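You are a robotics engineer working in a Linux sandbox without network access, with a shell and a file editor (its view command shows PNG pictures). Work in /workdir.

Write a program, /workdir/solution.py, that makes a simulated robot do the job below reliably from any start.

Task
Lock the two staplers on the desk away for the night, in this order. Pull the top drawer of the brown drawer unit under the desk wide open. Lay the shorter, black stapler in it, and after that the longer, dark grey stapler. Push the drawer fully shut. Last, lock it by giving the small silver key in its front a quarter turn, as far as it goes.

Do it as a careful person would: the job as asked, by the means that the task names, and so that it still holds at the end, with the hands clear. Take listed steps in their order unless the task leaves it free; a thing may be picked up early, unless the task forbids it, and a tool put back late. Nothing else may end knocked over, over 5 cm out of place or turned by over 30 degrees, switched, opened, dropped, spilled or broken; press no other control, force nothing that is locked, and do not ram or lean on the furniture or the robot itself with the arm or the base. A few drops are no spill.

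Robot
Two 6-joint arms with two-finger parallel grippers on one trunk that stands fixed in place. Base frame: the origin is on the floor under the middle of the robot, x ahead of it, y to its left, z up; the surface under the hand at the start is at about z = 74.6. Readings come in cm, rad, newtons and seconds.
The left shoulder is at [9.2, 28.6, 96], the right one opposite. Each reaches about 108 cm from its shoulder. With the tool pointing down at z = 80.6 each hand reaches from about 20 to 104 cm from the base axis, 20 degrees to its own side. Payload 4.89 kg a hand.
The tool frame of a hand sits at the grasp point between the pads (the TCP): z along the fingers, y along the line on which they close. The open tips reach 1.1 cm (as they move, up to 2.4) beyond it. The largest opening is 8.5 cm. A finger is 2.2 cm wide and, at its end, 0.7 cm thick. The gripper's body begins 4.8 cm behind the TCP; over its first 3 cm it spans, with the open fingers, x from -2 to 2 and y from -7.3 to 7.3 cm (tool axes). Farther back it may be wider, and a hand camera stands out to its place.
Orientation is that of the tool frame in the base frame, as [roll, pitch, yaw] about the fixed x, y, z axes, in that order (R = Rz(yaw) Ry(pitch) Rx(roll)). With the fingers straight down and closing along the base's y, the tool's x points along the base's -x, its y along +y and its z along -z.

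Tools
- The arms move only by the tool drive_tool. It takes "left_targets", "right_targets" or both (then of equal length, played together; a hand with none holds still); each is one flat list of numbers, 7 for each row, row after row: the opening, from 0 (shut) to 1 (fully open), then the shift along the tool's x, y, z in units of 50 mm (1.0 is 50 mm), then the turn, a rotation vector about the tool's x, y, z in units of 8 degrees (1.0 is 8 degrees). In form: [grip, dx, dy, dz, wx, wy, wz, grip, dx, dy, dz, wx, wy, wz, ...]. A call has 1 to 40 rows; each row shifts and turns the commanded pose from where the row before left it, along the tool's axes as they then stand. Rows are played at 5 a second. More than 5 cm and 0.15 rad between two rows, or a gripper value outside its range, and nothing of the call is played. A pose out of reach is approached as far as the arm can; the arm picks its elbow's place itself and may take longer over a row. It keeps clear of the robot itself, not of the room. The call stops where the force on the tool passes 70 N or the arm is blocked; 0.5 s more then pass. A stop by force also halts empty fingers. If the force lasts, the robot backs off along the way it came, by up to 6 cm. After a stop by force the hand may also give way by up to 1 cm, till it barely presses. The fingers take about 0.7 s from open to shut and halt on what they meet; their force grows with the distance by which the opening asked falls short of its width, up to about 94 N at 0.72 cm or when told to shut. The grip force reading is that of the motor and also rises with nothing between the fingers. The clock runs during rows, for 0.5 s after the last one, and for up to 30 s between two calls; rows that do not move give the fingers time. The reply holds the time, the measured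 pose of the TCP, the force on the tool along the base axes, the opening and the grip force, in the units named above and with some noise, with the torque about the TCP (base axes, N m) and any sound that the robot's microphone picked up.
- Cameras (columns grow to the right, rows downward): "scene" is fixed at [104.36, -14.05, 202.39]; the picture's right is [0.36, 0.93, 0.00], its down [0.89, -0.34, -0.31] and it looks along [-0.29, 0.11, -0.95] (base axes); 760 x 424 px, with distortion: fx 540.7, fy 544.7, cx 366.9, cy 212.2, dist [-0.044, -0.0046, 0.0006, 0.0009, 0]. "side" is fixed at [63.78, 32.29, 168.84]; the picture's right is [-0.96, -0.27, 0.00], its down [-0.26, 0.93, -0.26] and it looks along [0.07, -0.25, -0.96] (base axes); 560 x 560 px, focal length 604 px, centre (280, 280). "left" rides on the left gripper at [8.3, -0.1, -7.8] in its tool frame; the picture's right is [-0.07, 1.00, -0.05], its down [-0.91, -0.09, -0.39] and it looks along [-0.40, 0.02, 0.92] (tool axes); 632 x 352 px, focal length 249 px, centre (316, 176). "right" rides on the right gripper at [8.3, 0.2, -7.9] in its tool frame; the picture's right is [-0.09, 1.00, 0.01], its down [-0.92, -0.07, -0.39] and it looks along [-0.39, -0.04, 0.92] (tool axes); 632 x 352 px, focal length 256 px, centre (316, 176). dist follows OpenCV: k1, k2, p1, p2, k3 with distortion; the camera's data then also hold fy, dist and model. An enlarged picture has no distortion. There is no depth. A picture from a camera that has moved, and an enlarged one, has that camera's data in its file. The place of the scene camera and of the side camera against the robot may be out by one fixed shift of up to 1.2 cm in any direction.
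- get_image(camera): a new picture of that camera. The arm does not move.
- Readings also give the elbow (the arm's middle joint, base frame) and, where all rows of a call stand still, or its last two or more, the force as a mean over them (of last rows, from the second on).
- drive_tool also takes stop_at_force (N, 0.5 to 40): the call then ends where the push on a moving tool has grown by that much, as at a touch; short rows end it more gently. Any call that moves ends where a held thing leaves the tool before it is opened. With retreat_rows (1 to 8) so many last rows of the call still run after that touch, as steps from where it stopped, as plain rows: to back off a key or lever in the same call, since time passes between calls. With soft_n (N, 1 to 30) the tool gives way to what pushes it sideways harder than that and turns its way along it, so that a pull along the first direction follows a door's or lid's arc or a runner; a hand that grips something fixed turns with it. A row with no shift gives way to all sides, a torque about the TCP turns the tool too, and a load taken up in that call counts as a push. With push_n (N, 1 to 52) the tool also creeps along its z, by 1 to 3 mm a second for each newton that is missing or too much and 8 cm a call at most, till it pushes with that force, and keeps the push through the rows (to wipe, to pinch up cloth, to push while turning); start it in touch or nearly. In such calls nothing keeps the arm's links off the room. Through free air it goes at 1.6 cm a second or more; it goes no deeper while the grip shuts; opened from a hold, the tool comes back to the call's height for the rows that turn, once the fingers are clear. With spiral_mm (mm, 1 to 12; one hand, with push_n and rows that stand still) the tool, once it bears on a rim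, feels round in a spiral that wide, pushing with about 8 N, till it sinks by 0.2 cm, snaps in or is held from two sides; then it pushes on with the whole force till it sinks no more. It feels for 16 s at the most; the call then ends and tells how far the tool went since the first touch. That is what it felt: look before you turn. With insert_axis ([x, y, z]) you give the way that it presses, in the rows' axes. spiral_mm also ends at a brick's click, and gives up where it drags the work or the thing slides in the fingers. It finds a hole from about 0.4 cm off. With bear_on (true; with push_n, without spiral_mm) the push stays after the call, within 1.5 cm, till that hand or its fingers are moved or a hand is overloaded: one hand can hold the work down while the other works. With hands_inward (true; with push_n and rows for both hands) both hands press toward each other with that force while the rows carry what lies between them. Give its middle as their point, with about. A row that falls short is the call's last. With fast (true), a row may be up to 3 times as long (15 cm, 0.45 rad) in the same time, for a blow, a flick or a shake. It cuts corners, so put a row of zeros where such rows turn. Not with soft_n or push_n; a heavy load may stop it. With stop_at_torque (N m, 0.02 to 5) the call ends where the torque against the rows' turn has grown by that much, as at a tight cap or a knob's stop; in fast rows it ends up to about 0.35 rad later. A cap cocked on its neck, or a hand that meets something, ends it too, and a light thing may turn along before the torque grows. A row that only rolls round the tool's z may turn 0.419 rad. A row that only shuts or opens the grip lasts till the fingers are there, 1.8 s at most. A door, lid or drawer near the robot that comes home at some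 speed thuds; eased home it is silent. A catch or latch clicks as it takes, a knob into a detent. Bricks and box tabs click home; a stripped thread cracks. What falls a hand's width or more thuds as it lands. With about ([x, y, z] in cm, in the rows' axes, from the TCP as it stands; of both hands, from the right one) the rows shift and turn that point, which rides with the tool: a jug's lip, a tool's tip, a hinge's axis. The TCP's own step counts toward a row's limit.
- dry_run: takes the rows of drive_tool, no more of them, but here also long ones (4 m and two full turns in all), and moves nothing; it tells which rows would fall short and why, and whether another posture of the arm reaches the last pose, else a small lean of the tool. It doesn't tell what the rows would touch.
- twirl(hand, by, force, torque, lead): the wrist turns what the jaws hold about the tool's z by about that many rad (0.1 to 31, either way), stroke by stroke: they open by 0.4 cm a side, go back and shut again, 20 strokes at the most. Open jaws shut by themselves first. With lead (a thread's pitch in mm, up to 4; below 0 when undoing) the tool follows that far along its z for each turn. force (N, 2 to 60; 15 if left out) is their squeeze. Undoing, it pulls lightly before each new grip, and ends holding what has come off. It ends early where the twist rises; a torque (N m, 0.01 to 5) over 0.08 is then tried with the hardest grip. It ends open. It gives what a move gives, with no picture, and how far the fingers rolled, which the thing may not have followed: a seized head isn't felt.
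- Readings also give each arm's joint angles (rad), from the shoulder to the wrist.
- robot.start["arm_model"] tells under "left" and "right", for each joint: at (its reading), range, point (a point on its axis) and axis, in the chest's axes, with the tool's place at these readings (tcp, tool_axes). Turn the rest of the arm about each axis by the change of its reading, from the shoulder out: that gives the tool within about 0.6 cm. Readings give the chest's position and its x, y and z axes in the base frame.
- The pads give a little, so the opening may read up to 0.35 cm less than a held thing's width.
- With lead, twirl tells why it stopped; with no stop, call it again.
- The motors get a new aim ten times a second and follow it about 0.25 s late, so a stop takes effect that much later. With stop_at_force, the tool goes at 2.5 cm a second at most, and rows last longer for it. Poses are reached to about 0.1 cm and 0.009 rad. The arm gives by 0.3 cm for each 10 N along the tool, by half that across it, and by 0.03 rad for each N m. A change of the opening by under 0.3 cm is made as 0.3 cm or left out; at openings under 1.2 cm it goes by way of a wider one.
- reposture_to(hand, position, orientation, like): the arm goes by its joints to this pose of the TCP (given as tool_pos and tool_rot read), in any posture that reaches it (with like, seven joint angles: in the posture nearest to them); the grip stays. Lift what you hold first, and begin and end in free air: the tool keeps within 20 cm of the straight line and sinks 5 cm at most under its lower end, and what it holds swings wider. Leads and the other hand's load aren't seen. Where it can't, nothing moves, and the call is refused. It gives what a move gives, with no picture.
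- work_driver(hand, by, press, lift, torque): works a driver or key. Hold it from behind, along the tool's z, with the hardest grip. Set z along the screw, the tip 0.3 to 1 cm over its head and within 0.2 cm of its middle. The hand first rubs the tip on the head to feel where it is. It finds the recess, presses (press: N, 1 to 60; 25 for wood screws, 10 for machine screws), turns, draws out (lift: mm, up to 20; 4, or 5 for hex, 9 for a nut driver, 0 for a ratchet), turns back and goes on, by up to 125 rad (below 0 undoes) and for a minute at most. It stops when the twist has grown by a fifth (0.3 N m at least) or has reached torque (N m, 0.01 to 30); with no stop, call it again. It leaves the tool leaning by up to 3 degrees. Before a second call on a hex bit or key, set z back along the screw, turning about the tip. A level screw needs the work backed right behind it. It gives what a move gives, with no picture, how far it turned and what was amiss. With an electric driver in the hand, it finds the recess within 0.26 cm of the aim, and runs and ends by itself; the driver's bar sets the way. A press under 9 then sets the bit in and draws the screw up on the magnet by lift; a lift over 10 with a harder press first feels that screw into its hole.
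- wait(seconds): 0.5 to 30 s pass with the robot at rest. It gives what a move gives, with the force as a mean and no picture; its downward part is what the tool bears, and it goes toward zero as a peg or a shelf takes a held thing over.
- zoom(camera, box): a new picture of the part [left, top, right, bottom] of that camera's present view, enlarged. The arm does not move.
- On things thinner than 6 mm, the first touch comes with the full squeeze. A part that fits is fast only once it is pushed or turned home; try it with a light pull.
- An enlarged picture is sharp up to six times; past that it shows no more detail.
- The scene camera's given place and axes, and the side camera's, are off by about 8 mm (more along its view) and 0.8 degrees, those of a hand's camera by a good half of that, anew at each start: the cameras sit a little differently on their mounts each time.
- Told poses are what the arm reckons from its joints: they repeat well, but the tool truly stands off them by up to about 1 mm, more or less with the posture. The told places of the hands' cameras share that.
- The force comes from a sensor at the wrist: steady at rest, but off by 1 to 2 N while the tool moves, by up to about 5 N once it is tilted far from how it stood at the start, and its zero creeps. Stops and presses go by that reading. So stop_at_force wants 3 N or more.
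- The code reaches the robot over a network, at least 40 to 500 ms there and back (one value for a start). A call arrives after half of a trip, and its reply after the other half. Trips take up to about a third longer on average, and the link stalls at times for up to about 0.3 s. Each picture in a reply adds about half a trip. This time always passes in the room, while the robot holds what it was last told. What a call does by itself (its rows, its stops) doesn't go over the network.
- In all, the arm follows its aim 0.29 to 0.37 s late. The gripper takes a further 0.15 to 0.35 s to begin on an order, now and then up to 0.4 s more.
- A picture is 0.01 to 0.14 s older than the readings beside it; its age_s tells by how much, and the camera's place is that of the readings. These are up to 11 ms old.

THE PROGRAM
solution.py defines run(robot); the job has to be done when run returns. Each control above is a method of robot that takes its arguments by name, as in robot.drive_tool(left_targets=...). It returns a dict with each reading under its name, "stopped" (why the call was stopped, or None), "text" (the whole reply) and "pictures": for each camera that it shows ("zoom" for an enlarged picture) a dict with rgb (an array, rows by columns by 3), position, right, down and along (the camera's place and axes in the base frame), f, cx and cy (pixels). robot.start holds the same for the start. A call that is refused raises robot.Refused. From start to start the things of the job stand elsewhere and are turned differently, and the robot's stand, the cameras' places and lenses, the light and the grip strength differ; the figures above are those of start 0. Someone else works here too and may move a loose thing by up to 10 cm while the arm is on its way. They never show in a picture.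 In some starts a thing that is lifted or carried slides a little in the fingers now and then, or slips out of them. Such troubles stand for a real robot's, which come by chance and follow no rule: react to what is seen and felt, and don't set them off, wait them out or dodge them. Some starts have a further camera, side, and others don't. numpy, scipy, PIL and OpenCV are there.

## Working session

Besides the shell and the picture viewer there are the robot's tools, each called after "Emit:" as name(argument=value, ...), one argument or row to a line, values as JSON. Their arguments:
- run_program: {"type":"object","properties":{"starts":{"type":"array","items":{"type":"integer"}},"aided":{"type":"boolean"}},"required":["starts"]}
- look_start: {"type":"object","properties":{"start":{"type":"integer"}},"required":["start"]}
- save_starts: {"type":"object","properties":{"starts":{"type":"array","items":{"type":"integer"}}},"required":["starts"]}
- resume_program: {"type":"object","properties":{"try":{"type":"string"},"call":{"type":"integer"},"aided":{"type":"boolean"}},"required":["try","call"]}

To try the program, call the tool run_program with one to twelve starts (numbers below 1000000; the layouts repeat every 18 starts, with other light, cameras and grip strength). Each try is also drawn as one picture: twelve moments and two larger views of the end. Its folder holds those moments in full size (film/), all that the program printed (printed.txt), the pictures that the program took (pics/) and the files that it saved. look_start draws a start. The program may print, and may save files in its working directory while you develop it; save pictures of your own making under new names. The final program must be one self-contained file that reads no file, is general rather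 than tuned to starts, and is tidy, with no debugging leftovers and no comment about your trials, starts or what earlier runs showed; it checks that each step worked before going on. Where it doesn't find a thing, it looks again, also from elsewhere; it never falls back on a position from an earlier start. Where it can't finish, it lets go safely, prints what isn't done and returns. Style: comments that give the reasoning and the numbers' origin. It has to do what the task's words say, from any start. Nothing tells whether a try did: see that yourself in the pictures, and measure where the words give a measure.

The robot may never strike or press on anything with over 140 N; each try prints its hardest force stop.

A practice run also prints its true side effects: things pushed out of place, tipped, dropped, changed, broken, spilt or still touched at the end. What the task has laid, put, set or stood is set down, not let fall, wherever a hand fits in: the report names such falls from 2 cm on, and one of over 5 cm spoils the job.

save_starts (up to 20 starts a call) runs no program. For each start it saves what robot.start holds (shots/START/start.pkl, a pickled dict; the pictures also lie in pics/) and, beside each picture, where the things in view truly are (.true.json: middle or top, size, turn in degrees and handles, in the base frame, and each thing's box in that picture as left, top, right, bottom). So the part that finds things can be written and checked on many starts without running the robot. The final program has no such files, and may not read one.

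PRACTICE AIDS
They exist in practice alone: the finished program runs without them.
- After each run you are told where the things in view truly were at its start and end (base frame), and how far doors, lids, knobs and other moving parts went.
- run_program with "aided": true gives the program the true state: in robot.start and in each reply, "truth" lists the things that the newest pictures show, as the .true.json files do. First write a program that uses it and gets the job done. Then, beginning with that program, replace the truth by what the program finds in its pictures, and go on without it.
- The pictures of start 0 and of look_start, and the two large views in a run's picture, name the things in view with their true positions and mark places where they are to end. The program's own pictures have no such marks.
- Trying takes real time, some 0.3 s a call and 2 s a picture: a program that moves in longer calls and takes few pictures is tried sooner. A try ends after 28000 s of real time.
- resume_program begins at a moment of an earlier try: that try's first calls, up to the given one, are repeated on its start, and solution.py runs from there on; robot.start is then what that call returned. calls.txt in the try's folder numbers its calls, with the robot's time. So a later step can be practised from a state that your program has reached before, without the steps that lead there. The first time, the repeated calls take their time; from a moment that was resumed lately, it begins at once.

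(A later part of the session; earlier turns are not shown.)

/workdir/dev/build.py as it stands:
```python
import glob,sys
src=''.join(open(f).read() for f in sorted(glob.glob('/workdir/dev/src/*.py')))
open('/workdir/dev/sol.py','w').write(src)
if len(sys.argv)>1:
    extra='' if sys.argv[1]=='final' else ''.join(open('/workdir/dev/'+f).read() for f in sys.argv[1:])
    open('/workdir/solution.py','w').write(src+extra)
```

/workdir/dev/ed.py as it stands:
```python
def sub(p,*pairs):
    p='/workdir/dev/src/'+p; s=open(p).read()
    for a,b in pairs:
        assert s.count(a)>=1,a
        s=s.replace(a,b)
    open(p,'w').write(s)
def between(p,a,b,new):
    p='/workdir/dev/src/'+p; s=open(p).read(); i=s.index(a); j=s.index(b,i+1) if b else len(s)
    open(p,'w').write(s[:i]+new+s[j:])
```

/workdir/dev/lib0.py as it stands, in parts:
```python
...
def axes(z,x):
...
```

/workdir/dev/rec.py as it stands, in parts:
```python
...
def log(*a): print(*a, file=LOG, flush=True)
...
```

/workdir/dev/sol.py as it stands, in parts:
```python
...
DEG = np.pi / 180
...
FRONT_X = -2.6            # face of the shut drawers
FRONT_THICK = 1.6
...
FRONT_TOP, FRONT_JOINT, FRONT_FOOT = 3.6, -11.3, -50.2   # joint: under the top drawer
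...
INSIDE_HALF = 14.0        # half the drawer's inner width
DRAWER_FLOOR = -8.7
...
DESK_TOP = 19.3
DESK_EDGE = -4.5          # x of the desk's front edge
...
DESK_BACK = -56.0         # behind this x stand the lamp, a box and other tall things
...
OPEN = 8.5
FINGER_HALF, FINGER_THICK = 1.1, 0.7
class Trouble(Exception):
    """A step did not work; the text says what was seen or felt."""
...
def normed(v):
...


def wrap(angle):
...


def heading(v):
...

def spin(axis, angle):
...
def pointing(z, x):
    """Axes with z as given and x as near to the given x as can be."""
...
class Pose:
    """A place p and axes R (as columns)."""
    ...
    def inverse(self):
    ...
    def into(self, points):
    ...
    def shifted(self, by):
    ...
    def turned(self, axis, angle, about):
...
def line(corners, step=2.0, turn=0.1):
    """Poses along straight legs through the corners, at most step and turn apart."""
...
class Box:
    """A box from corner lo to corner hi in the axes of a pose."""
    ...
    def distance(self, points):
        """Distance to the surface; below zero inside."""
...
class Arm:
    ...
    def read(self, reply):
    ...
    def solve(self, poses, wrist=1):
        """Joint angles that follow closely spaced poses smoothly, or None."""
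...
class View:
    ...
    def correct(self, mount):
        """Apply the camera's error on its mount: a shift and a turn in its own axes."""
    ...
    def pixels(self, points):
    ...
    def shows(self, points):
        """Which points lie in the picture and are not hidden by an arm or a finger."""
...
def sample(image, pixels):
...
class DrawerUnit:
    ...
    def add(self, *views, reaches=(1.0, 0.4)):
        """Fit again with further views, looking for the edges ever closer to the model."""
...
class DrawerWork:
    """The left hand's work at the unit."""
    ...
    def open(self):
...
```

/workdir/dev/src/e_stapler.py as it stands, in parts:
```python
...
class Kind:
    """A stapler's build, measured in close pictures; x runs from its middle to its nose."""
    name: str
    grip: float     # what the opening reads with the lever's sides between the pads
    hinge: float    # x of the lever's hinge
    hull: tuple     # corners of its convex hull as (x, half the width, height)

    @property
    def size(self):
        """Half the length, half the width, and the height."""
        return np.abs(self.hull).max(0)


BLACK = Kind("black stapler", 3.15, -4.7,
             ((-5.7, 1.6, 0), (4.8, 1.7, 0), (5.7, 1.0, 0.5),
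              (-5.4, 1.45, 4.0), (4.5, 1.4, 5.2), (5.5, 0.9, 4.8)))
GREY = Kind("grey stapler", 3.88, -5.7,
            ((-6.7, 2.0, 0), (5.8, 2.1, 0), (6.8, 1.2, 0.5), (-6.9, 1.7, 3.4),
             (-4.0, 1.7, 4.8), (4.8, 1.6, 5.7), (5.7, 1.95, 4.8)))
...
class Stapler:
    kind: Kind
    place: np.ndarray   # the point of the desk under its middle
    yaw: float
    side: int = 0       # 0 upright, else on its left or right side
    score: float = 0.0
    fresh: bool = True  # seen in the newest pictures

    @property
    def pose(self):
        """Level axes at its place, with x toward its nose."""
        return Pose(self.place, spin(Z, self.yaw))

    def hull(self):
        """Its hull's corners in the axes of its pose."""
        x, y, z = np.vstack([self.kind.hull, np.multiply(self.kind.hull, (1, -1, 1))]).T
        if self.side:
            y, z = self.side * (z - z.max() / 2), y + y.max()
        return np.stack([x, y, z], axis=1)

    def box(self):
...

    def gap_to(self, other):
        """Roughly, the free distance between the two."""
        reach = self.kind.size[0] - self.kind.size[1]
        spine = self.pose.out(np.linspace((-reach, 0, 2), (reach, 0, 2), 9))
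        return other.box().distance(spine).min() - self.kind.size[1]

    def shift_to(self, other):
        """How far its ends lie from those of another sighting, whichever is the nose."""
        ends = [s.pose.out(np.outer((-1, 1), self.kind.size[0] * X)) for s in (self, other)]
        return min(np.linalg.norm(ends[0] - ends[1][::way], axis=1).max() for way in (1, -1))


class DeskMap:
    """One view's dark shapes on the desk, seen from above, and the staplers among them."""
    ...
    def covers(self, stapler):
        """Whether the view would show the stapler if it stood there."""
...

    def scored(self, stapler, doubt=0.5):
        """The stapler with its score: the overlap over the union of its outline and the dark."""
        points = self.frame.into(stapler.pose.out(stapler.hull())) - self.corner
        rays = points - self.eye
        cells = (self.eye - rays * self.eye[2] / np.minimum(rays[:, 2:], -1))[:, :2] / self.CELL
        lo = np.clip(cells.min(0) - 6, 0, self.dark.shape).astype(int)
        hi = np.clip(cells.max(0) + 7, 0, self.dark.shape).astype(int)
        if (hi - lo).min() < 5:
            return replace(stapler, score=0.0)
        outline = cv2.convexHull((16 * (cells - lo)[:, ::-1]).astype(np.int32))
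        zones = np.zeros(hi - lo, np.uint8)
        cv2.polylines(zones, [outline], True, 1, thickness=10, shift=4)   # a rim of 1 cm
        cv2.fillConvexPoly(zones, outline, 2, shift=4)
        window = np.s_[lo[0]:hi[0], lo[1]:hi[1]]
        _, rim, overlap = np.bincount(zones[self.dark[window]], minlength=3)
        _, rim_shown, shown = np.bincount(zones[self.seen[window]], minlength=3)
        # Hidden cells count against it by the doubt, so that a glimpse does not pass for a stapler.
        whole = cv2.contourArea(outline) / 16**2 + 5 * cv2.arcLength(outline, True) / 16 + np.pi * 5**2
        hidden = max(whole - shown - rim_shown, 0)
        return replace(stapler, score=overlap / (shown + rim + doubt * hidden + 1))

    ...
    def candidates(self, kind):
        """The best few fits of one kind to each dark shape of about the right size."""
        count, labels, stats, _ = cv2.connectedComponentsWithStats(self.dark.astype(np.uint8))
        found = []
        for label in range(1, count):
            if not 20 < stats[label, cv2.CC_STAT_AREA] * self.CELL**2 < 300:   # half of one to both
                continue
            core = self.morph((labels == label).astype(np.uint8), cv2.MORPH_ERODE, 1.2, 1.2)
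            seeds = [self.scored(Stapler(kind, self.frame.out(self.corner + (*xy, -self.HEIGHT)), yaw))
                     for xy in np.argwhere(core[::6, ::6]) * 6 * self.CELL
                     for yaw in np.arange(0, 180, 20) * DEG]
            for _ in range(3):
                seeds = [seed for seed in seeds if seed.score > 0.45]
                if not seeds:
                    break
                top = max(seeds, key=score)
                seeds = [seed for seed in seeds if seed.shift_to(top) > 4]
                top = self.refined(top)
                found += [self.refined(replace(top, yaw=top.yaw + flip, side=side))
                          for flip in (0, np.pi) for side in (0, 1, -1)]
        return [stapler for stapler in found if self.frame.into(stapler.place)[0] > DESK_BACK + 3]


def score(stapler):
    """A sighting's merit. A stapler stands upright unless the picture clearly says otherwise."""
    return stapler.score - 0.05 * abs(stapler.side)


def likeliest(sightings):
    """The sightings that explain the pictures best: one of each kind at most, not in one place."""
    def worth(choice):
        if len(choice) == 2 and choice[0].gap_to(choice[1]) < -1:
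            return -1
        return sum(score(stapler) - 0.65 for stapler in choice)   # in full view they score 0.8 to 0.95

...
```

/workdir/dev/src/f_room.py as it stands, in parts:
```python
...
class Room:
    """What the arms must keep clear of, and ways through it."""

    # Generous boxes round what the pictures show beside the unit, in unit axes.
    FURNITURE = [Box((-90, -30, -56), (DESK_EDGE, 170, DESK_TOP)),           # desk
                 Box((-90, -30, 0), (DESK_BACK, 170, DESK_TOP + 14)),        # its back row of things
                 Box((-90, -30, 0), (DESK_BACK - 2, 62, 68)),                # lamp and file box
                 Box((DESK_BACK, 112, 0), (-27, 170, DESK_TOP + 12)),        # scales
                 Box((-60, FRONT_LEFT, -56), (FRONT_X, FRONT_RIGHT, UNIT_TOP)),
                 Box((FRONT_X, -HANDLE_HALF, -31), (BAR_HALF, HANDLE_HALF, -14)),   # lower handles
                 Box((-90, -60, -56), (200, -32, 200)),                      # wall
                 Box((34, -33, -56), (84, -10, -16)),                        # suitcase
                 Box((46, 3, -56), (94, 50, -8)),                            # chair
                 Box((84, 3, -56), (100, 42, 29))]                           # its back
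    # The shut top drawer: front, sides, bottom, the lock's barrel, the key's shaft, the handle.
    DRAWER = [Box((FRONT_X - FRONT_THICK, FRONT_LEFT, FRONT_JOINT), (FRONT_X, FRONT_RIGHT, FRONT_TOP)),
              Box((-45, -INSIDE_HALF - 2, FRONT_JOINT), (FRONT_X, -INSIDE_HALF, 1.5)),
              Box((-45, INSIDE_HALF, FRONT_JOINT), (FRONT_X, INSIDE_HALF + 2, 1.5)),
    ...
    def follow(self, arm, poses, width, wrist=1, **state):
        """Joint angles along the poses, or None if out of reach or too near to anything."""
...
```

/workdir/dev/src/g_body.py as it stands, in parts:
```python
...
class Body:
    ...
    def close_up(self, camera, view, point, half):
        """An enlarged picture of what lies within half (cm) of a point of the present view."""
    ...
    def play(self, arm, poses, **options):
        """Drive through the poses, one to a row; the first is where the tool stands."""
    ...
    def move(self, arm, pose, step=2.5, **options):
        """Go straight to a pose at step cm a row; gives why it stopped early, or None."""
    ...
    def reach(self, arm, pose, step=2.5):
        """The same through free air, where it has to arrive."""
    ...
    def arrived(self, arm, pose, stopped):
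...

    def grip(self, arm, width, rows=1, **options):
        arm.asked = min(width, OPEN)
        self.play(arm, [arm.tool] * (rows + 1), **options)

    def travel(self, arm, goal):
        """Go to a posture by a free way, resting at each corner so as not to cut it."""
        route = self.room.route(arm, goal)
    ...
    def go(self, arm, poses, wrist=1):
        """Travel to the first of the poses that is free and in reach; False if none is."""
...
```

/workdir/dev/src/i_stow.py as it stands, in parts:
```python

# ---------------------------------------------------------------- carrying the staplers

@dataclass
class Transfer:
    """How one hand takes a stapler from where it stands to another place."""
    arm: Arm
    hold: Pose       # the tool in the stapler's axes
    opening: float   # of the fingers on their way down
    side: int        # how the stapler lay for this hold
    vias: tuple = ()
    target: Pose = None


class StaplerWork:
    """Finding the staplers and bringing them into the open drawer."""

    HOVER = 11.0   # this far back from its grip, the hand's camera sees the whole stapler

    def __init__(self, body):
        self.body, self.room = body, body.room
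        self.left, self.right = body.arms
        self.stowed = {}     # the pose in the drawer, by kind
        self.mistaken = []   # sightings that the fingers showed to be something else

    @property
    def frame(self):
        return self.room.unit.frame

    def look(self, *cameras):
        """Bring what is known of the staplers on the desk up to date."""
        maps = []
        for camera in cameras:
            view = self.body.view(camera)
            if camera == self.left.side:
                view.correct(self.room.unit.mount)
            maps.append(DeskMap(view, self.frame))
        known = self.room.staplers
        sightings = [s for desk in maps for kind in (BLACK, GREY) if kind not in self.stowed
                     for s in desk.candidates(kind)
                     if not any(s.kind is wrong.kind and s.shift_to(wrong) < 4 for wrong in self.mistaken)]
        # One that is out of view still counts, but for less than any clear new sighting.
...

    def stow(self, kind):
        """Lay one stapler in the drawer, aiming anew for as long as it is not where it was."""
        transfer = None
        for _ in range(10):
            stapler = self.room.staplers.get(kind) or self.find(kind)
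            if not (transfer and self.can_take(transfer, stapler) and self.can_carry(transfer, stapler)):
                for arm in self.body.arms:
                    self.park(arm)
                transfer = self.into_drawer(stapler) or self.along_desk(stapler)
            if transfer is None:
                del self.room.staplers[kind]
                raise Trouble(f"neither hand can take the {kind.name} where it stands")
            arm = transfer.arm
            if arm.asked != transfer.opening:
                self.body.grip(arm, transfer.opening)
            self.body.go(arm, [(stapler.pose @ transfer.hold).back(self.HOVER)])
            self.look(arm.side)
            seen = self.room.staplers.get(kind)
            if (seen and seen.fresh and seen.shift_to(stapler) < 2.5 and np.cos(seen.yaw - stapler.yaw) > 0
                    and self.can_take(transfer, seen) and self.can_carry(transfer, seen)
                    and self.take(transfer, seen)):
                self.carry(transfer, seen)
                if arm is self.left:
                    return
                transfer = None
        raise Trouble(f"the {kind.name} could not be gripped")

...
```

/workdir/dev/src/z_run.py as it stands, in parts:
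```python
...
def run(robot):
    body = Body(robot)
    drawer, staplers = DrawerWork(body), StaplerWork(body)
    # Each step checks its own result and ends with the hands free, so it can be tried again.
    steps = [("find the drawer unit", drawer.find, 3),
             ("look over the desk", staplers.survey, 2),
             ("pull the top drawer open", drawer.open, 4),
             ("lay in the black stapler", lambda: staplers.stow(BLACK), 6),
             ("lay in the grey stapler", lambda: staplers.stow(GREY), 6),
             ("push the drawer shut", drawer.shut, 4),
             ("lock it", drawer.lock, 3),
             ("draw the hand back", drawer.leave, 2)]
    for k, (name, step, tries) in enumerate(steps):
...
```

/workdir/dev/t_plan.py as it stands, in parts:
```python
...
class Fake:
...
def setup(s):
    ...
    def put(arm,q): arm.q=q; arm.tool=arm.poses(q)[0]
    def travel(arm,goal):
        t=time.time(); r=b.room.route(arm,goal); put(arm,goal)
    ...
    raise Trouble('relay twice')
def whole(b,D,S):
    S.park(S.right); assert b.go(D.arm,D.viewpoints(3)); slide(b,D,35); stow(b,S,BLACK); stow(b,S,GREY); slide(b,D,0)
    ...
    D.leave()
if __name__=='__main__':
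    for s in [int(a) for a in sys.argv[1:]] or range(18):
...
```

View /workdir/dev/sheet.png

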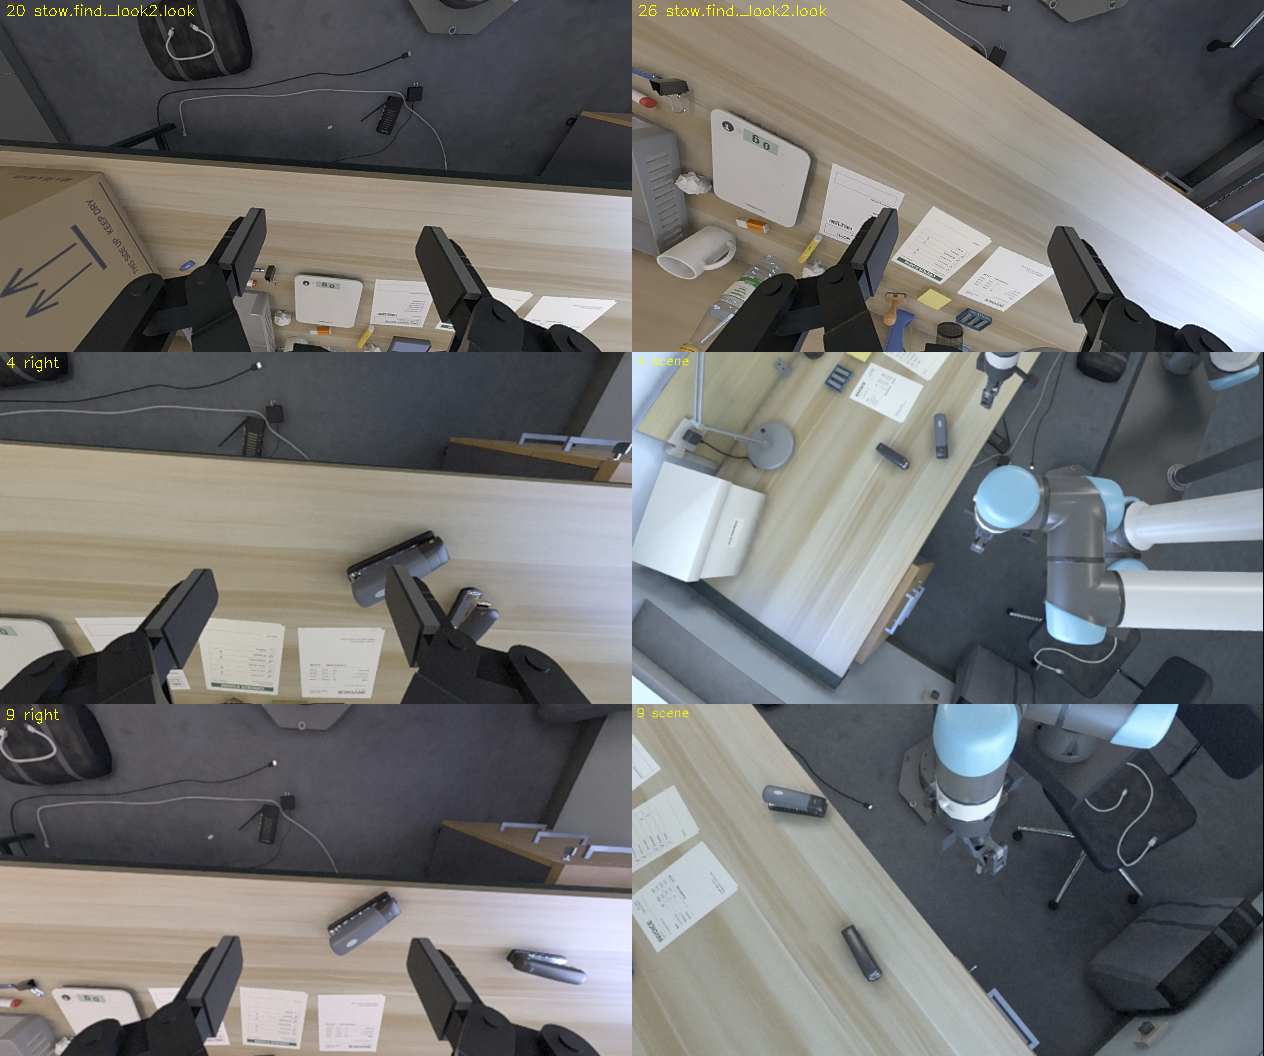

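```bash
cd /workdir/dev; cp -r src src_v1; python3 - <<'E'
from ed import *
sub('f_room.py',
("(DESK_EDGE, 170, DESK_TOP)),           # desk","(DESK_EDGE, 220, DESK_TOP)),           # desk"),
("# scales\n","# scales\n                 Box((DESK_BACK, 168, 0), (DESK_EDGE, 220, 55)),             # carton\n"))
sub('e_stapler.py',
("    hinge: float    # x of the lever's hinge\n","    hinge: float    # x of the lever's hinge\n    heel: float     # its height there\n"),
('3.15, -4.7,','3.15, -4.7, 4.1,'),('3.88, -5.7,','3.88, -5.7, 4.6,'),
("    side: int = 0       # 0 upright, else on its left or right side\n    score: float = 0.0\n    fresh: bool = True  # seen","    lying: bool = False   # on its side, as after a fall\n    score: float = 0.0\n    fresh: bool = True    # seen"),
("    place: np.ndarray   # the","    place: np.ndarray     # the"),
("""        if self.side:
            y, z = self.side * (z - z.max() / 2), y + y.max()
""","""        if self.lying:   # a wedge about its middle line, which rises half as steeply as the lever
            y, z = z - z.max() / 2 - 0.055 * (x - x[z.argmax()]), y + y.max()
"""),
("""side=side))
                          for flip in (0, np.pi) for side in (0, 1, -1)]""","""lying=lying))
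                          for flip in (0, np.pi) for lying in (False, True)]"""),
("0.05 * abs(stapler.side)","0.05 * stapler.lying"),
("def scored(self, stapler, doubt=0.5):","def scored(self, stapler):"),
("count against it by the doubt, so","count half against it, so"),("doubt * hidden","hidden / 2"),
("    def scored(self",'''    def confirms(self, stapler):
        """Whether its footprint is mostly dark: a check that also holds in close, slanting views."""
        cells = (self.frame.into(stapler.footprint()) - self.corner)[:, :2] / self.CELL
        dark, seen = (map_coordinates(mask, cells.T, order=0).sum() for mask in (self.dark, self.seen))
        return dark >= seen / 2

    def scored(self'''))
between('e_stapler.py',"    def gap_to","    def shift_to",'''    def footprint(self):
        """Points about a centimetre apart all through it, 2 cm over the ground."""
        long, wide, _ = self.kind.size - 0.5
        return self.pose.out(np.mgrid[-long:long:12j, -wide:wide:4j, 2:3].reshape(3, -1).T)

    def gap_to(self, points):
        return self.box().distance(points).min(initial=np.inf)

''')
sub('e_stapler.py',("choice[0].gap_to(choice[1]) < -1","choice[0].gap_to(choice[1].footprint()) < -0.7"))
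open('src/e_stapler.py','a').write('''

def things_in_drawer(view, unit):
    """Points, a centimetre apart, of all that lies in the open drawer.

    Its floor is as dark as the staplers but quite plain, so they show by their edges.
    """
    cell, inside = 0.2, INSIDE_HALF - 1
    x, y = np.mgrid[FRONT_X - 4:unit.opening + FRONT_X - FRONT_THICK - 1:cell, -inside:inside:cell]
    floor = np.stack([x, y, np.full_like(x, DRAWER_FLOOR + 1)], axis=-1)
    # A point is seen if its ray comes in clear of the drawer's rim and of the unit's top.
    eye = unit.frame.into(view.camera.p)
    rim = floor + (eye - floor) * (FRONT_TOP - DRAWER_FLOOR) / (eye[2] - DRAWER_FLOOR)
    seen = (np.abs(rim[..., 1]) < inside) & (rim[..., 0] > FRONT_X + 1) & (rim[..., 0] < x.max())
    points = unit.frame.out(floor)
    shade = cv2.GaussianBlur(sample(view.rgb.mean(-1), view.pixels(points)), (0, 0), 1)
    edges = np.hypot(*np.gradient(shade)) > 0.05 * np.median(shade)
    things = (edges & seen & view.shows(points)).astype(np.uint8)
    for operation, size in ((cv2.MORPH_CLOSE, 17), (cv2.MORPH_OPEN, 9)):   # 3.4 and 1.8 cm
        things = cv2.morphologyEx(things, operation, np.ones((size, size), np.uint8), borderValue=0)
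    return points[::5, ::5][things[::5, ::5] > 0]
''')
open('src/i_stow.py','w').write('''

# ---------------------------------------------------------------- carrying the staplers

@dataclass
class Transfer:
    """How one hand takes a stapler from where it stands to another place."""
    arm: Arm
    stapler: Stapler
    hold: Pose       # the tool in the stapler's axes
    opening: float   # of the fingers on their way down
    vias: tuple = ()
    target: Stapler = None

    @property
    def grip(self):
        return self.stapler.pose @ self.hold

    def held(self):
        """The stapler where the hand has it now."""
        pose = self.arm.tool @ self.hold.inverse()
        return replace(self.stapler, place=pose.p, yaw=heading(pose.R[:, 0]))


class StaplerWork:
    """Finding the staplers and bringing them into the open drawer."""

    HOVER = 11.0   # this far back from its grip, the hand's camera sees the whole stapler
    # Ways round the corner between the desk's edge and the drawer's right side, in unit axes.
    # The first keeps 8 cm from the drop to the floor; the others need less reach.
    CORNERS = (((-13, 12), (-6, 3)), ((-11, 13), (-5, 6)), ((-8, 15),), ((-8, 30),))

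    def __init__(self, body):
        self.body, self.room = body, body.room
        self.left, self.right = body.arms
        self.cameras = list(body.robot.start["pictures"])
        self.stowed = set()
        self.contents = np.zeros((0, 3))   # points of what lies in the drawer
        self.mistaken = None               # a sighting that the fingers showed to be the other kind

    @property
    def frame(self):
        return self.room.unit.frame

    def others(self, stapler):
        """Points of the other stapler, if that is on the desk."""
        return np.reshape([s.footprint() for s in self.room.staplers.values() if s.kind is not stapler.kind],
                          (-1, 3))

    def desk_map(self, camera):
        view = self.body.view(camera)
        if camera == self.left.side:
            view.correct(self.room.unit.mount)
        return DeskMap(view, self.frame)

    def look(self, *cameras):
        """Bring what is known of the staplers on the desk up to date."""
        maps = [self.desk_map(camera) for camera in cameras]
        known, wrong = self.room.staplers, self.mistaken
        sightings = [s for desk in maps for kind in (BLACK, GREY) if kind not in self.stowed
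                     for s in desk.candidates(kind)
                     if not (wrong and s.kind is wrong.kind and s.shift_to(wrong) < 4)]
        # One that is out of view still counts, but for less than any clear new sighting.
        sightings += [replace(s, score=min(s.score, 0.75), fresh=False) for s in known.values()
                      if not any(desk.covers(s) for desk in maps)]
        self.room.staplers = {}
        for s in likeliest(sightings):
            # Upright, both ends look much alike; keep the earlier choice, so the grip stays the same.
            if s.kind in known and not s.lying and np.cos(s.yaw - known[s.kind].yaw) < 0:
                s.yaw += np.pi
            self.room.staplers[s.kind] = s

    def look_in_drawer(self, kind):
        """Count a stapler that slipped as stowed if something new of its size lies in the drawer."""
        unit, side = self.room.unit, self.left.side
        self.body.grip(self.left, OPEN)
        self.park(self.left)
        middle = self.frame.out((unit.opening / 2 + FRONT_X, 0, DRAWER_FLOOR))
        view = self.body.close_up(side, self.body.view(side), middle, 25)
        view.correct(unit.mount)
        things = things_in_drawer(view, unit)
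        new = np.linalg.norm(things[:, None] - self.contents, axis=-1).min(1, initial=np.inf) > 2.5
        if new.sum() > 18:   # half of the smaller one's footprint
            self.stowed.add(kind)
            self.contents = things

    def survey(self):
        """Look at the desk with all cameras, then take the right arm out of the way."""
        self.look(*self.cameras)
        self.park(self.right)

    def overhead(self, arm, places):
        """Travel to the first good one of some places, high over the desk, fingers down."""
        points = [self.frame.out((x, y, DESK_TOP + 26)) for x, y in places]
        return self.body.go(arm, [Pose(p, pointing(-Z, arm.shoulder - p)) for p in points])

    def park(self, arm):
        x, y, _ = self.frame.into(arm.shoulder)
        places = (product((17, 25), (0, 8)) if arm is self.left
                  else product((x - 38, x - 46, x - 30), (max(y, 125), y)))
        if not self.overhead(arm, places):
            raise Trouble(f"the {arm.side} arm has no place to wait")

    def find(self, kind):
        """Look from ever more places till the stapler is seen clearly."""
        def searches():
            yield self.cameras
            for arm, ys in ((self.left, (50, 25, 0)), (self.right, (95, 70))):
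                self.park(self.right)
                self.body.grip(arm, OPEN)
                for y in ys:
                    if self.overhead(arm, product((-12, -4, 4, 12), [y])):
                        yield [arm.side]
                self.park(arm)
            yield self.cameras

        for cameras in searches():
            self.look(*cameras)
            if kind in self.room.staplers and self.room.staplers[kind].score > 0.8:
                break
        if kind not in self.room.staplers:
            raise Trouble(f"the {kind.name} is not seen on the desk")
        return self.room.staplers[kind]

    def grips(self, arm, stapler):
        """The workable grips across a stapler, the most upright and central first."""
        # Lying on its side it is taken at the hinge, where the squeeze cannot drive a staple.
        shifts = [stapler.kind.hinge + 0.3] if stapler.lying else [0, 2, -2]
        toward = 1 if stapler.pose.into(arm.shoulder)[0] > 0 else -1
        for lean, shift, roll in product((0, 10, 20, 30, 40), shifts, (toward, -toward)):
            # Leaning along the stapler lengthens the reach and leaves the pads flat on its sides.
            z = spin(Y, toward * lean * DEG) @ -Z
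            # The fingertips end just over the base plate, which is wider than the lever.
            height = (0.8 if stapler.lying else 1.5) + 2.3 * -z[2] + FINGER_HALF * abs(z[0])
            hold = Pose((shift, 0, height), pointing(z, roll * X))
            for opening in (OPEN, 7, 6):
                if self.can_take(transfer := Transfer(arm, stapler, hold, opening)):
                    yield transfer
                    break

    def can_take(self, transfer):
        poses = line([transfer.grip.back(self.HOVER), transfer.grip])
        return self.room.follow(transfer.arm, poses, transfer.opening, moved=transfer.stapler) is not None

    def way(self, transfer):
        """The tool's poses, 2 cm apart, from over the grip to over the target.

        The stapler turns in the first leg. It travels 3 cm over the desk, so that
        it would not fall far, and rises to 8 cm only to pass the other one.
        """
        stapler, target = transfer.stapler, transfer.target
        level = line([stapler.pose] + [Pose((x, y, stapler.place[2]), target.pose.R)
                                       for x, y, _ in (*transfer.vias, target.place)])
        others, (long, wide, _) = self.others(stapler), stapler.kind.size
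        gaps = [Box((-long, -wide, 0), (long, wide, 5), pose).distance(others).min(initial=np.inf)
                for pose in level]
        lifts = np.interp(gaps, (5, 10), (8, 3))
        return [pose.shifted(lift * Z) @ transfer.hold for pose, lift in zip(level, lifts)]

    def can_carry(self, transfer):
        arm, kind, end = transfer.arm, transfer.stapler.kind, transfer.target.pose @ transfer.hold

        def free(poses):
            return self.room.follow(arm, poses, kind.grip + 2.5, held=kind) is not None

        corners = [Pose(via + 3 * Z, transfer.target.pose.R) @ transfer.hold for via in transfer.vias]
        if not all(free([pose]) for pose in (*corners, end)):
            return False
        way = self.way(transfer)
        return free(way + line([way[-1], end, self.risen(end)]))

    def risen(self, tool):
        """The pose straight above, with the fingers 4 cm over any stapler on the desk."""
        return tool.shifted((DESK_TOP + 12 - self.frame.into(tool.p)[2]) * Z)

    def into_drawer(self, stapler):
        """A transfer by the left hand, or None."""
        unit = self.room.unit
        # Lengthwise, side by side: the gripper's body then just fits between the drawer's sides.
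        # The other places are for when the first stapler has fallen across these.
        slots = [replace(stapler, place=self.frame.out((unit.opening - back, y, DRAWER_FLOOR)),
                         yaw=unit.yaw + across + flip)
                 for across, back, y, flip in product((0, np.pi / 2), (20, 17, 23, 14, 27), (-5, 5), (0, np.pi))]
        routes = [tuple(self.frame.out((x, y, DESK_TOP)) for x, y in corners
                        if y < self.frame.into(stapler.place)[1]) for corners in self.CORNERS]
        grips = list(self.grips(self.left, stapler))
        for least, most in ((3, np.inf), (1.5, 3), (-1, 1.5)):   # an opening finger takes up 2 cm
            free = [slot for slot in slots if least < slot.gap_to(self.contents) <= most]
            for vias, grip, slot in product(routes, grips, free):
                if self.can_carry(transfer := replace(grip, vias=vias, target=slot)):
                    return transfer
        return None

    def along_desk(self, stapler):
        """A transfer by the right hand to a free spot from which the left can take it, or None."""
        grips = list(self.grips(self.right, stapler))
        for x, y, flip in product((-19, -16, -13.5), (50, 40, 60, 70, 30, 80), (0, np.pi)):
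            place = self.frame.out((x, y, DESK_TOP))
            toward = normed((self.left.shoulder - place) * (1, 1, 0))
            there = replace(stapler, place=place, yaw=heading(toward) + flip)
            if there.gap_to(self.others(stapler)) < 7.5:
                continue
            transfer = next(filter(self.can_carry, (replace(grip, target=there) for grip in grips)), None)
            # The left hand must manage even if the stapler comes to stand 1.5 cm farther off.
            if transfer and self.into_drawer(replace(there, place=place - 1.5 * toward)):
                return transfer
        return None

    def plan(self, stapler):
        self.park(self.right)
        transfer = self.into_drawer(stapler)
        if transfer is None:
            self.park(self.left)
            transfer = self.along_desk(stapler)
        if transfer is None:
            del self.room.staplers[stapler.kind]   # the next try looks again
            raise Trouble(f"neither hand can take the {stapler.kind.name} where it is")
        return transfer

    def stow(self, kind):
        """Lay one stapler in the drawer, beginning anew wherever it comes to be on the way."""
        for _ in range(10):
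            transfer = self.aim(self.room.staplers.get(kind) or self.find(kind))
            if transfer and self.take(transfer):
                self.carry(transfer)
            if kind in self.stowed:
                return
        raise Trouble(f"the {kind.name} is still not in the drawer")

    def aim(self, stapler):
        """Bring a hand over the stapler; gives the transfer, or None if the close view upsets the plan."""
        transfer = self.plan(stapler)
        self.body.grip(transfer.arm, OPEN)
        self.body.go(transfer.arm, [transfer.grip.back(self.HOVER)])
        if not self.stowed:   # someone may have put the other one in the way
            self.look(*(camera for camera in self.cameras if camera not in ("left", "right")))
            self.room.staplers[stapler.kind] = stapler
        self.look(transfer.arm.side)
        seen = self.room.staplers.get(stapler.kind)
        if not (seen and seen.fresh and seen.lying == stapler.lying
                and seen.shift_to(stapler) < 2.5 and np.cos(seen.yaw - stapler.yaw) > 0):
            return None
        transfer = replace(transfer, stapler=seen)
        return transfer if self.can_take(transfer) and self.can_carry(transfer) else None

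    def take(self, transfer):
        """Come down round the stapler and grip it; False, and back up, if it is not there."""
        body, arm, stapler, kind = self.body, transfer.arm, transfer.stapler, transfer.stapler.kind
        body.grip(arm, transfer.opening)
        # Look with the fingertips just over it, and again before they close.
        for pose in (transfer.grip.back(6), transfer.grip):
            stopped = body.move(arm, pose, 0.5, stop_at_force=5)
            if stopped and np.linalg.norm(arm.tool.p - pose.p) > 0.7:
                break
            if not self.desk_map(arm.side).confirms(stapler):
                break
        else:
            # A firm squeeze, and a clear drop in the reading if it slips out.
            width = kind.heel if stapler.lying else kind.grip
            body.grip(arm, width - (0.6 if stapler.lying else 1))
            # Upright, the two kinds differ by 0.7 cm in width, which settles which one this is.
            if kind is BLACK and not stapler.lying and abs(arm.width - GREY.grip) < 0.33:
                self.mistaken = self.room.staplers.pop(kind)
            elif self.holds(arm) and arm.width < width + 0.5:
                return True
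            body.grip(arm, transfer.opening)
        body.reach(arm, transfer.grip.back(self.HOVER))
        return False

    def holds(self, arm):
        return arm.width > arm.asked + 0.2

    def carry(self, transfer):
        """Take the gripped stapler along its way and set it down; if it slips out, look where it is."""
        body, arm, kind = self.body, transfer.arm, transfer.stapler.kind
        way, gripped = self.way(transfer), arm.width
        del self.room.staplers[kind]
        # Feel the grip after the lift, and every 25 cm up to the last safe place on the desk.
        inland = sum(self.frame.into((pose @ transfer.hold.inverse()).p)[0] < DESK_EDGE - 6 for pose in way)
        rests = sorted({1, *range(inland, 1, -13), len(way)})
        try:
            for first, last in zip([0, *rests], rests):
                stopped = body.play(arm, line([arm.tool, *way[first:last]], 3, 0.12))
                if not self.holds(arm):
                    break
                body.arrived(arm, way[last - 1], stopped)
                if (abs(arm.width - gripped) > 0.12 and last <= inland
                        and transfer.held().gap_to(self.others(transfer.stapler)) > 5):
                    print(f"The {kind.name} has slid in the fingers: putting it down to grip it afresh.")
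                    break
        finally:
            placed = self.set_down(transfer)
        if not placed:
            print(f"The {kind.name} has slipped out of the fingers: looking for it.")
            self.look(*self.cameras)
            if kind not in self.room.staplers and arm is self.left:
                self.look_in_drawer(kind)

    def set_down(self, transfer):
        """Lower the stapler till it bears, let go and rise; False if it was lost before."""
        body, arm, kind = self.body, transfer.arm, transfer.stapler.kind
        x, _, z = self.frame.into(transfer.held().place)
        ground = DESK_TOP if x < DESK_EDGE else DRAWER_FLOOR
        rest = arm.tool.shifted((ground - z) * Z)
        there = replace(transfer.held(), place=transfer.held().place + (ground - z) * Z)
        # Even if it has swung in the fingers, it cannot touch from 6 cm up.
        if self.holds(arm) and z > ground + 7:
            body.move(arm, rest.shifted(6 * Z), 2)
        # A touch well above the ground is an end that hangs low, or noise: go on a little firmer.
        for force in (3, 6, 6):
            if self.holds(arm) and arm.tool.p[2] > rest.p[2] + 0.6:
                body.move(arm, rest.shifted(-1.2 * Z), 0.2, stop_at_force=force)
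        placed = self.holds(arm)
        if placed and ground == DESK_TOP:
            self.room.staplers[kind] = there
        elif placed:
            self.stowed.add(kind)
            self.contents = np.vstack([self.contents, there.footprint()])
        body.grip(arm, kind.grip + 2.5)
        body.reach(arm, self.risen(arm.tool))
        return placed
''')
between('g_body.py',"    def grip(self","    def travel",'''    def grip(self, arm, width, rows=1, **options):
        if abs(width - arm.asked) > 0.05:
            arm.asked = width
            self.play(arm, [arm.tool] * (rows + 1), **options)

''')
sub('z_run.py',("stow(BLACK), 6)","stow(BLACK), 3)"),("stow(GREY), 6)","stow(GREY), 3)"))
E
sed -i 's/s\.side/s.lying/g; s/abs(s.lying)/s.lying/' rec.py t_stap.py; python3 build.py
python3 - <<'E'
s=open('/workdir/dev/t_plan.py').read()
i=s.index('def stow'); j=s.index('def whole')
s=s[:i]+'''def desc(S,tr):
    return '%s:%s l%.0f%s o%.1f sh%.0f v%s ->%s %d'%(tr.stapler.kind.name[0],tr.arm.side[0],np.arcsin(abs(tr.hold.R[0,2]))/DEG,'F'*bool(tr.hold.R[2,0]>.01),tr.opening,tr.hold.p[0],[int(S.frame.into(v)[1].round()) for v in tr.vias],S.frame.into(tr.target.place)[:2].round().astype(int),round(wrap(tr.target.yaw-S.room.unit.yaw)/DEG))
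def stow(b,S,k):
    out=[]
    for i in range(2):
        s=b.room.staplers[k]; t=time.time(); tr=S.plan(s); out.append((tr,S.way(tr)))
        a=tr.arm; b.log.append(desc(S,tr)+' %.1fs'%(time.time()-t))
        a.width=OPEN; assert b.go(a,[tr.grip.back(11)])
        b.put(a,a.solve([S.risen(tr.target.pose@tr.hold)])[0]); del b.room.staplers[k]
        if a is S.left: S.stowed.add(k); S.contents=np.vstack([S.contents,tr.target.footprint()]); return out
        b.room.staplers[k]=tr.target
    raise Trouble('relay twice')
'''+s[j:]
open('/workdir/dev/t_plan.py','w').write(s)
E
python3 t_plan.py | sed -e 's/\[route[^]]*\]//g; s/([^)]*)//g' | tr -s ' ' | cut -c1-250
```

```text
0 0.0s b:l l10 o8.5 sh-2 v[12, 3] ->[15 -5] -180 0.1s g:l l10 o8.5 sh0 v[12, 3] ->[15 5] 0 0.1s 0.0s key 
1 0.0s b:l l10 o8.5 sh2 v[12, 3] ->[12 -5] 0 0.1s g:r l0 o8.5 sh0 v[] ->[-19 50] 0 0.2s g:l l10 o8.5 sh2 v[12, 3] ->[12 5] 0 0.1s 0.0s key 
2 0.0s b:l l0 o8.5 sh0 v[12, 3] ->[15 -5] 0 0.1s g:l l0 o8.5 sh0 v[12, 3] ->[15 5] 0 0.1s 0.0s key 
3 0.0s b:l l0 o8.5 sh2 v[12, 3] ->[15 -5] 0 0.2s g:r l0 o8.5 sh0 v[] ->[-19 50] -2 0.2s g:l l0 o8.5 sh2 v[12, 3] ->[15 5] 0 0.1s 0.0s key 
4 0.0s b:l l0 o8.5 sh0 v[12, 3] ->[15 -5] 0 0.1s g:l l0 o8.5 sh0 v[12, 3] ->[15 5] -180 0.1s 0.0s key 
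5 0.0s b:l l20 o8.5 sh0 v[12, 3] ->[15 -5] 0 0.2s g:r l0 o8.5 sh0 v[] ->[-19 50] 1 0.2s g:l l20 o8.5 sh0 v[12, 3] ->[15 5] 0 0.1s 0.0s key 
6 0.0s b:l l30 o8.5 sh-2 v[13, 6] ->[12 -5] -180 0.2s g:r l0 o8.5 sh0 v[] ->[-19 50] 3 0.2s g:l l30 o8.5 sh2 v[13, 6] ->[12 5] 0 0.1s 0.0s key 
7 0.0s b:l l30 o8.5 sh-2 v[12, 3] ->[12 -5] -180 0.1s g:l l30 o8.5 sh-2 v[12, 3] ->[12 5] -180 0.1s 0.0s key 
8 0.0s b:l l0 o8.5 sh2 v[12, 3] ->[15 -5] 0 0.1s g:l l0 o8.5 sh2 v[12, 3] ->[15 5] 0 0.1s 0.0s key 
9 0.0s b:l l0 o8.5 sh0 v[12, 3] ->[15 -5] 0 0.1s g:l l0 o8.5 sh0 v[12, 3] ->[15 5] -180 0.1s 0.0s key 
10 0.0s b:l l0 o8.5 sh0 v[12, 3] ->[15 -5] -180 0.1s g:l l10 o8.5 sh0 v[12, 3] ->[15 5] 0 0.1s 0.0s key 
11 0.0s b:r l0 o8.5 sh0 v[] ->[-19 50] -3 0.3s b:l l10 o8.5 sh0 v[12, 3] ->[15 -5] 0 0.1s g:l l30 o8.5 sh2 v[12, 3] ->[12 5] 0 0.1s 0.0s key 
12 0.0s b:l l40 o8.5 sh2 v[12, 3] ->[ 8 -5] 90 0.1s g:l l20F o8.5 sh0 v[12, 3] ->[18 5] 0 0.1s 0.0s key 
13 0.0s b:r l0 o8.5 sh0 v[] ->[-19 50] -2 0.3s b:l l10 o8.5 sh2 v[12, 3] ->[12 -5] 0 0.1s g:l l20 o8.5 sh2 v[12, 3] ->[12 5] 0 0.1s 0.0s key 
14 0.0s b:l l10 o8.5 sh-2 v[12, 3] ->[12 -5] -180 0.1s g:r l0 o8.5 sh0 v[] ->[-19 50] -4 0.2s g:l l0 o8.5 sh0 v[12, 3] ->[15 5] 0 0.1s 0.0s key 
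15 0.0s b:l l0 o8.5 sh0 v[12, 3] ->[15 -5] 0 0.1s g:l l0 o8.5 sh0 v[12, 3] ->[15 5] -180 0.1s 0.0s key 
16 0.0s b:l l10 o8.5 sh-2 v[12, 3] ->[15 -5] -180 0.2s g:r l0 o8.5 sh0 v[] ->[-19 50] 1 0.4s g:l l10 o8.5 sh2 v[12, 3] ->[15 5] 0 0.1s 0.0s key 
17 0.0s b:r l0 o8.5 sh0 v[] ->[-19 50] 2 0.3s b:l l10 o8.5 sh2 v[12, 3] ->[12 -5] 0 0.1s g:r l0 o8.5 sh0 v[] ->[-19 50] 2 0.2s g:l l10 o8.5 sh2 v[12, 3] ->[12 5] 0 0.1s 0.0s key 
```

```bash
cd /workdir/dev; python3 - <<'E'
from ed import *
sub('i_stow.py',
("    HOVER = 11.0   # this far back from its grip, the hand's camera sees the whole stapler\n",""),
("    def held(self):",'''    @property
    def approach(self):
        """The way down: from where the camera sees the whole stapler, to just over it, to the grip."""
        return [self.grip.back(6).shifted(6 * Z), self.grip.back(6), self.grip]

    def held(self):'''),
("        poses = line([transfer.grip.back(self.HOVER), transfer.grip])\n","        poses = line(transfer.approach)\n"),
("[transfer.grip.back(self.HOVER)])","transfer.approach[:1])"),
("in (transfer.grip.back(6), transfer.grip):","in transfer.approach[1:]:"),
("body.reach(arm, transfer.grip.back(self.HOVER))","body.reach(arm, transfer.approach[0])"),
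("def grips(self, arm, stapler):","def grips(self, arm, stapler, leans):"),
("        for lean, shift, roll in product((0, 10, 20, 30, 40), shifts, (toward, -toward)):\n",
 "        for lean, shift, roll in sorted(product(leans, shifts, (toward, -toward)),\n                                        key=lambda style: style[0] + 12 * abs(style[1])):\n"),
("def into_drawer(self, stapler):","def into_drawer(self, stapler, leans):"),
("def along_desk(self, stapler):","def along_desk(self, stapler, leans):"),
("self.left, stapler))","self.left, stapler, leans))"),("self.right, stapler))","self.right, stapler, leans))"),
("place - 1.5 * toward)):","place - 1.5 * toward), leans):"),
("        inland = sum(self.frame.into((pose @ transfer.hold.inverse()).p)[0] < DESK_EDGE - 6 for pose in way)\n",
"        xs = self.frame.into([(pose @ transfer.hold.inverse()).p for pose in way])[:, 0]\n        inland = np.flatnonzero(xs < DESK_EDGE - 6).max(initial=0) + 1\n"))
between('i_stow.py',"    def plan(","    def stow(",'''    def plan(self, stapler):
        """The next transfer, planned with the idle arm out of the way."""
        # At the steepest leans the camera sees the stapler end on, so they come last.
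        for leans in ((0, 10, 20, 30), (0, 10, 20, 30, 40)):
            for idle, planner in ((self.right, self.into_drawer), (self.left, self.along_desk)):
                self.park(idle)
                if transfer := planner(stapler, leans):
                    return transfer
        del self.room.staplers[stapler.kind]   # the next try looks again
        raise Trouble(f"neither hand can take the {stapler.kind.name} where it is")

''')
E
python3 build.py; sed -i 's/\[tr.grip.back(11)\]/tr.approach[:1]/' t_plan.py
cat > t_syn.py <<'E'
from t_plan import *
import copy
from multiprocessing import Pool
def one(s):
    rng=np.random.default_rng(s); b,D,S=setup(s); S.park(S.right); D.unit.openings=[35]; S.park(S.left); F=S.frame; out=[]; n=0; bad={'moved':0,'slip':0}; tmax=0; odd=0
    for k in (BLACK,GREY):
        snap=(dict(b.room.staplers),set(S.stowed),S.contents.copy(),[a.q.copy() for a in b.arms])
        def restore():
            b.room.staplers=dict(snap[0]); S.stowed=set(snap[1]); S.contents=snap[2].copy()
            for a,q in zip(b.arms,snap[3]): b.put(a,q)
        trs=stow(b,S,k); poses=[p@tr.hold.inverse() for tr,w in trs for p in w]; s0=snap[0][k]
        for mode in ['moved']*N+['slip']*N:
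            restore()
            while True:
                if mode=='moved': st=replace(s0,place=s0.place+spin(Z,rng.uniform(0,7))@X*rng.uniform(4,10),yaw=s0.yaw+rng.normal(0,.3))
                else: p=poses[rng.integers(len(poses))]; st=replace(s0,place=np.array([*p.p[:2]+rng.normal(0,2.3,2),s0.place[2]]),yaw=heading(p.R[:,0])+rng.normal(0,.3),lying=bool(rng.random()<.6))
                if F.into(st.place)[0]<-6.5 and st.gap_to(S.others(st))>1: break
            b.room.staplers[k]=st; t=time.time()
            try:
                r=stow(b,S,k); odd+=len(r[-1][0].vias)==1 and F.into(r[-1][0].vias[0])[1]>14
            except (Trouble,AssertionError) as e: bad[mode]+=1; out.append('%s %s%s %s %d gap%.1f %s'%(mode,k.name[0],'L'*st.lying,F.into(st.place)[:2].round(),wrap(st.yaw-D.unit.yaw)/DEG,min(st.gap_to(S.others(st)),9),str(e)[:7]))
            tmax=max(tmax,time.time()-t)
        restore(); stow(b,S,k)
    return s,bad,odd,round(tmax,1),out
N=10
if __name__=='__main__':
    for r in Pool(2).map(one,[int(a) for a in sys.argv[1:]] or range(18)): print(r[0],*r[1].values(),'edge',r[2],r[3],'s |',' | '.join(r[4]))
E
time OMP_NUM_THREADS=1 python3 t_syn.py
```

```text
0 0 0 edge 0 0.1 s | 
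1 0 0 edge 0 0.3 s | 
2 0 0 edge 0 0.1 s | 
3 0 0 edge 0 0.4 s | 
4 0 0 edge 0 0.2 s | 
5 0 0 edge 1 0.4 s | 
6 0 1 edge 2 0.4 s | slip b [-12.  12.] 165 gap9.0 neither
7 0 3 edge 1 0.4 s | slip b [-13.  12.] 158 gap9.0 neither | slip bL [-11.   3.] 159 gap9.0 neither | slip b [-14.   7.] -176 gap9.0 neither
8 0 0 edge 0 0.1 s | 
9 0 0 edge 0 0.1 s | 
10 0 0 edge 0 0.5 s | 
11 3 0 edge 0 0.6 s | moved b [-50.  50.] 114 gap9.0 neither | moved b [-50.  49.] 103 gap9.0 neither | moved b [-52.  50.] 119 gap9.0 neither
12 5 1 edge 1 0.4 s | moved b [-24.  26.] -34 gap9.0 neither | moved b [-27.  26.] -29 gap9.0 neither | moved b [-31.  23.] -16 gap9.0 neither | moved b [-30.  23.] -18 gap9.0 neither | moved b [-32.  28.] -41 gap9.0 neither | slip bL [-16.  16.] -32 gap9.0 neither
13 0 0 edge 3 0.4 s | 
14 0 0 edge 0 0.4 s | 
15 0 0 edge 0 0.1 s | 
16 1 0 edge 0 0.5 s | moved g [-12.  80.] -10 gap9.0 
17 0 1 edge 0 0.4 s | slip bL [-23.  26.] 28 gap9.0 neither
real	1m5.021s
user	2m0.957s
sys	0m1.841s
```

```bash
cd /workdir/dev; python3 - <<'E'
from ed import *
between('i_stow.py',"    def grips(","    def can_take(",'''    def grips(self, arm, stapler, leans):
        """The workable grips across a stapler, the most upright and central first."""
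        # Lying on its side it is taken at the hinge, where the squeeze cannot drive a staple.
        shifts = [stapler.kind.hinge + 0.3] if stapler.lying else [0, 2, -2]
        ahead, aside, _ = np.where(stapler.pose.into(arm.shoulder) > 0, 1, -1)
        for (along, across), shift, roll in sorted(product(leans, shifts, (ahead, -ahead)),
                                                   key=lambda s: s[0][0] + 2 * s[0][1] + 12 * abs(s[1])):
            axes = spin(X, -aside * across * DEG) @ spin(Y, ahead * along * DEG) @ pointing(-Z, roll * X)
            for opening in (OPEN, 7, 6)[across > 0:]:
                # The fingertips end just over the base plate, which is wider than the lever.
                lowest = np.abs(axes[2]) @ (FINGER_HALF, opening / 2 + FINGER_THICK, 2.3)
                hold = Pose((shift, 0, lowest + (0.8 if stapler.lying or across else 1.5)), axes)
                if self.can_take(transfer := Transfer(arm, stapler, hold, opening)):
                    yield transfer
                    break

''')
sub('i_stow.py',
("""        # At the steepest leans the camera sees the stapler end on, so they come last.
        for leans in ((0, 10, 20, 30), (0, 10, 20, 30, 40)):
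""","        for leans in self.LEANS:\n"),
("""((-8, 30),))
""","""((-8, 30),))
    # Leaning the hand along the stapler (degrees) lengthens the reach and leaves the pads flat
    # on its sides. Leaning it farther, or across, which rolls the stapler, is the last resort.
    LEANS = (list(product((0, 10, 20, 30), [0])), list(product((0, 10, 20, 30, 40), (0, 12, 24))))
"""),
("""        self.body.grip(transfer.arm, OPEN)
        self.body.go(transfer.arm, transfer.approach[:1])
""","""        self.body.grip(transfer.arm, transfer.opening)
        if not self.body.go(transfer.arm, transfer.approach[:1]):
            raise Trouble(f"there is no room over the {stapler.kind.name}")
        self.body.grip(transfer.arm, OPEN)
"""))
E
python3 build.py; OMP_NUM_THREADS=1 python3 t_syn.py 6 7 11 12 13 17
cat > e_tip.py <<'E'

_carry = StaplerWork.carry; COUNT = {}
def _carry2(self, tr):
    b, arm, kind = self.body, tr.arm, tr.stapler.kind
    n = COUNT[kind] = COUNT.get(kind, 0) + 1
    if n == 1:   # roll it onto its side, away from the edge
        ax = tr.stapler.pose.R[:, 0]; sg = np.sign(np.cross(ax, Z) @ -self.frame.R[:, 0] + .01)
        up = arm.tool.shifted(7 * Z); b.reach(arm, up)
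        for g in (sg, -sg):
            P = line([up, up.turned(ax, g * 50 * DEG, up.p)])
            if self.room.follow(arm, P, 7, held=kind) is not None: b.play(arm, P); break
        b.grip(arm, 7); b.reach(arm, up.shifted(4 * Z)); del self.room.staplers[kind]; return
    if arm is self.left and (kind is BLACK or DROP_GREY):
        way = self.way(tr); del self.room.staplers[kind]
        b.play(arm, line([arm.tool, *way], 3, .12))
        if self.holds(arm):
            P = line([arm.tool, arm.tool.turned(Z, .9, arm.tool.p).shifted(self.frame.R @ (0, 3 if kind is BLACK else 0, 0))])
            if kind is BLACK and self.room.follow(arm, P, 7) is not None: b.play(arm, P)
        b.grip(arm, 7); b.reach(arm, self.risen(arm.tool)); self.look(*self.cameras)
        if kind not in self.room.staplers: self.look_in_drawer(kind); log('contents', len(self.contents), self.stowed and 1); self.stowed.add(kind)
        return
    _carry(self, tr)
    if kind in self.stowed: c = self.contents; self.look_in_drawer(kind); self.contents = c
StaplerWork.carry = _carry2
DROP_GREY = False
DrawerWork.lock = lambda self: None
E
python3 build.py rec.py e_tip.py
```

```text
6 0 0 edge 2 0.4 s | 
7 0 1 edge 1 0.5 s | slip bL [-11.   3.] 159 gap9.0 neither
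11 0 0 edge 0 1.5 s | 
12 2 0 edge 2 0.7 s | moved b [-31.  23.] -16 gap9.0 neither | moved b [-30.  23.] -18 gap9.0 neither
13 0 0 edge 3 0.4 s | 
17 0 0 edge 0 0.4 s | 
```

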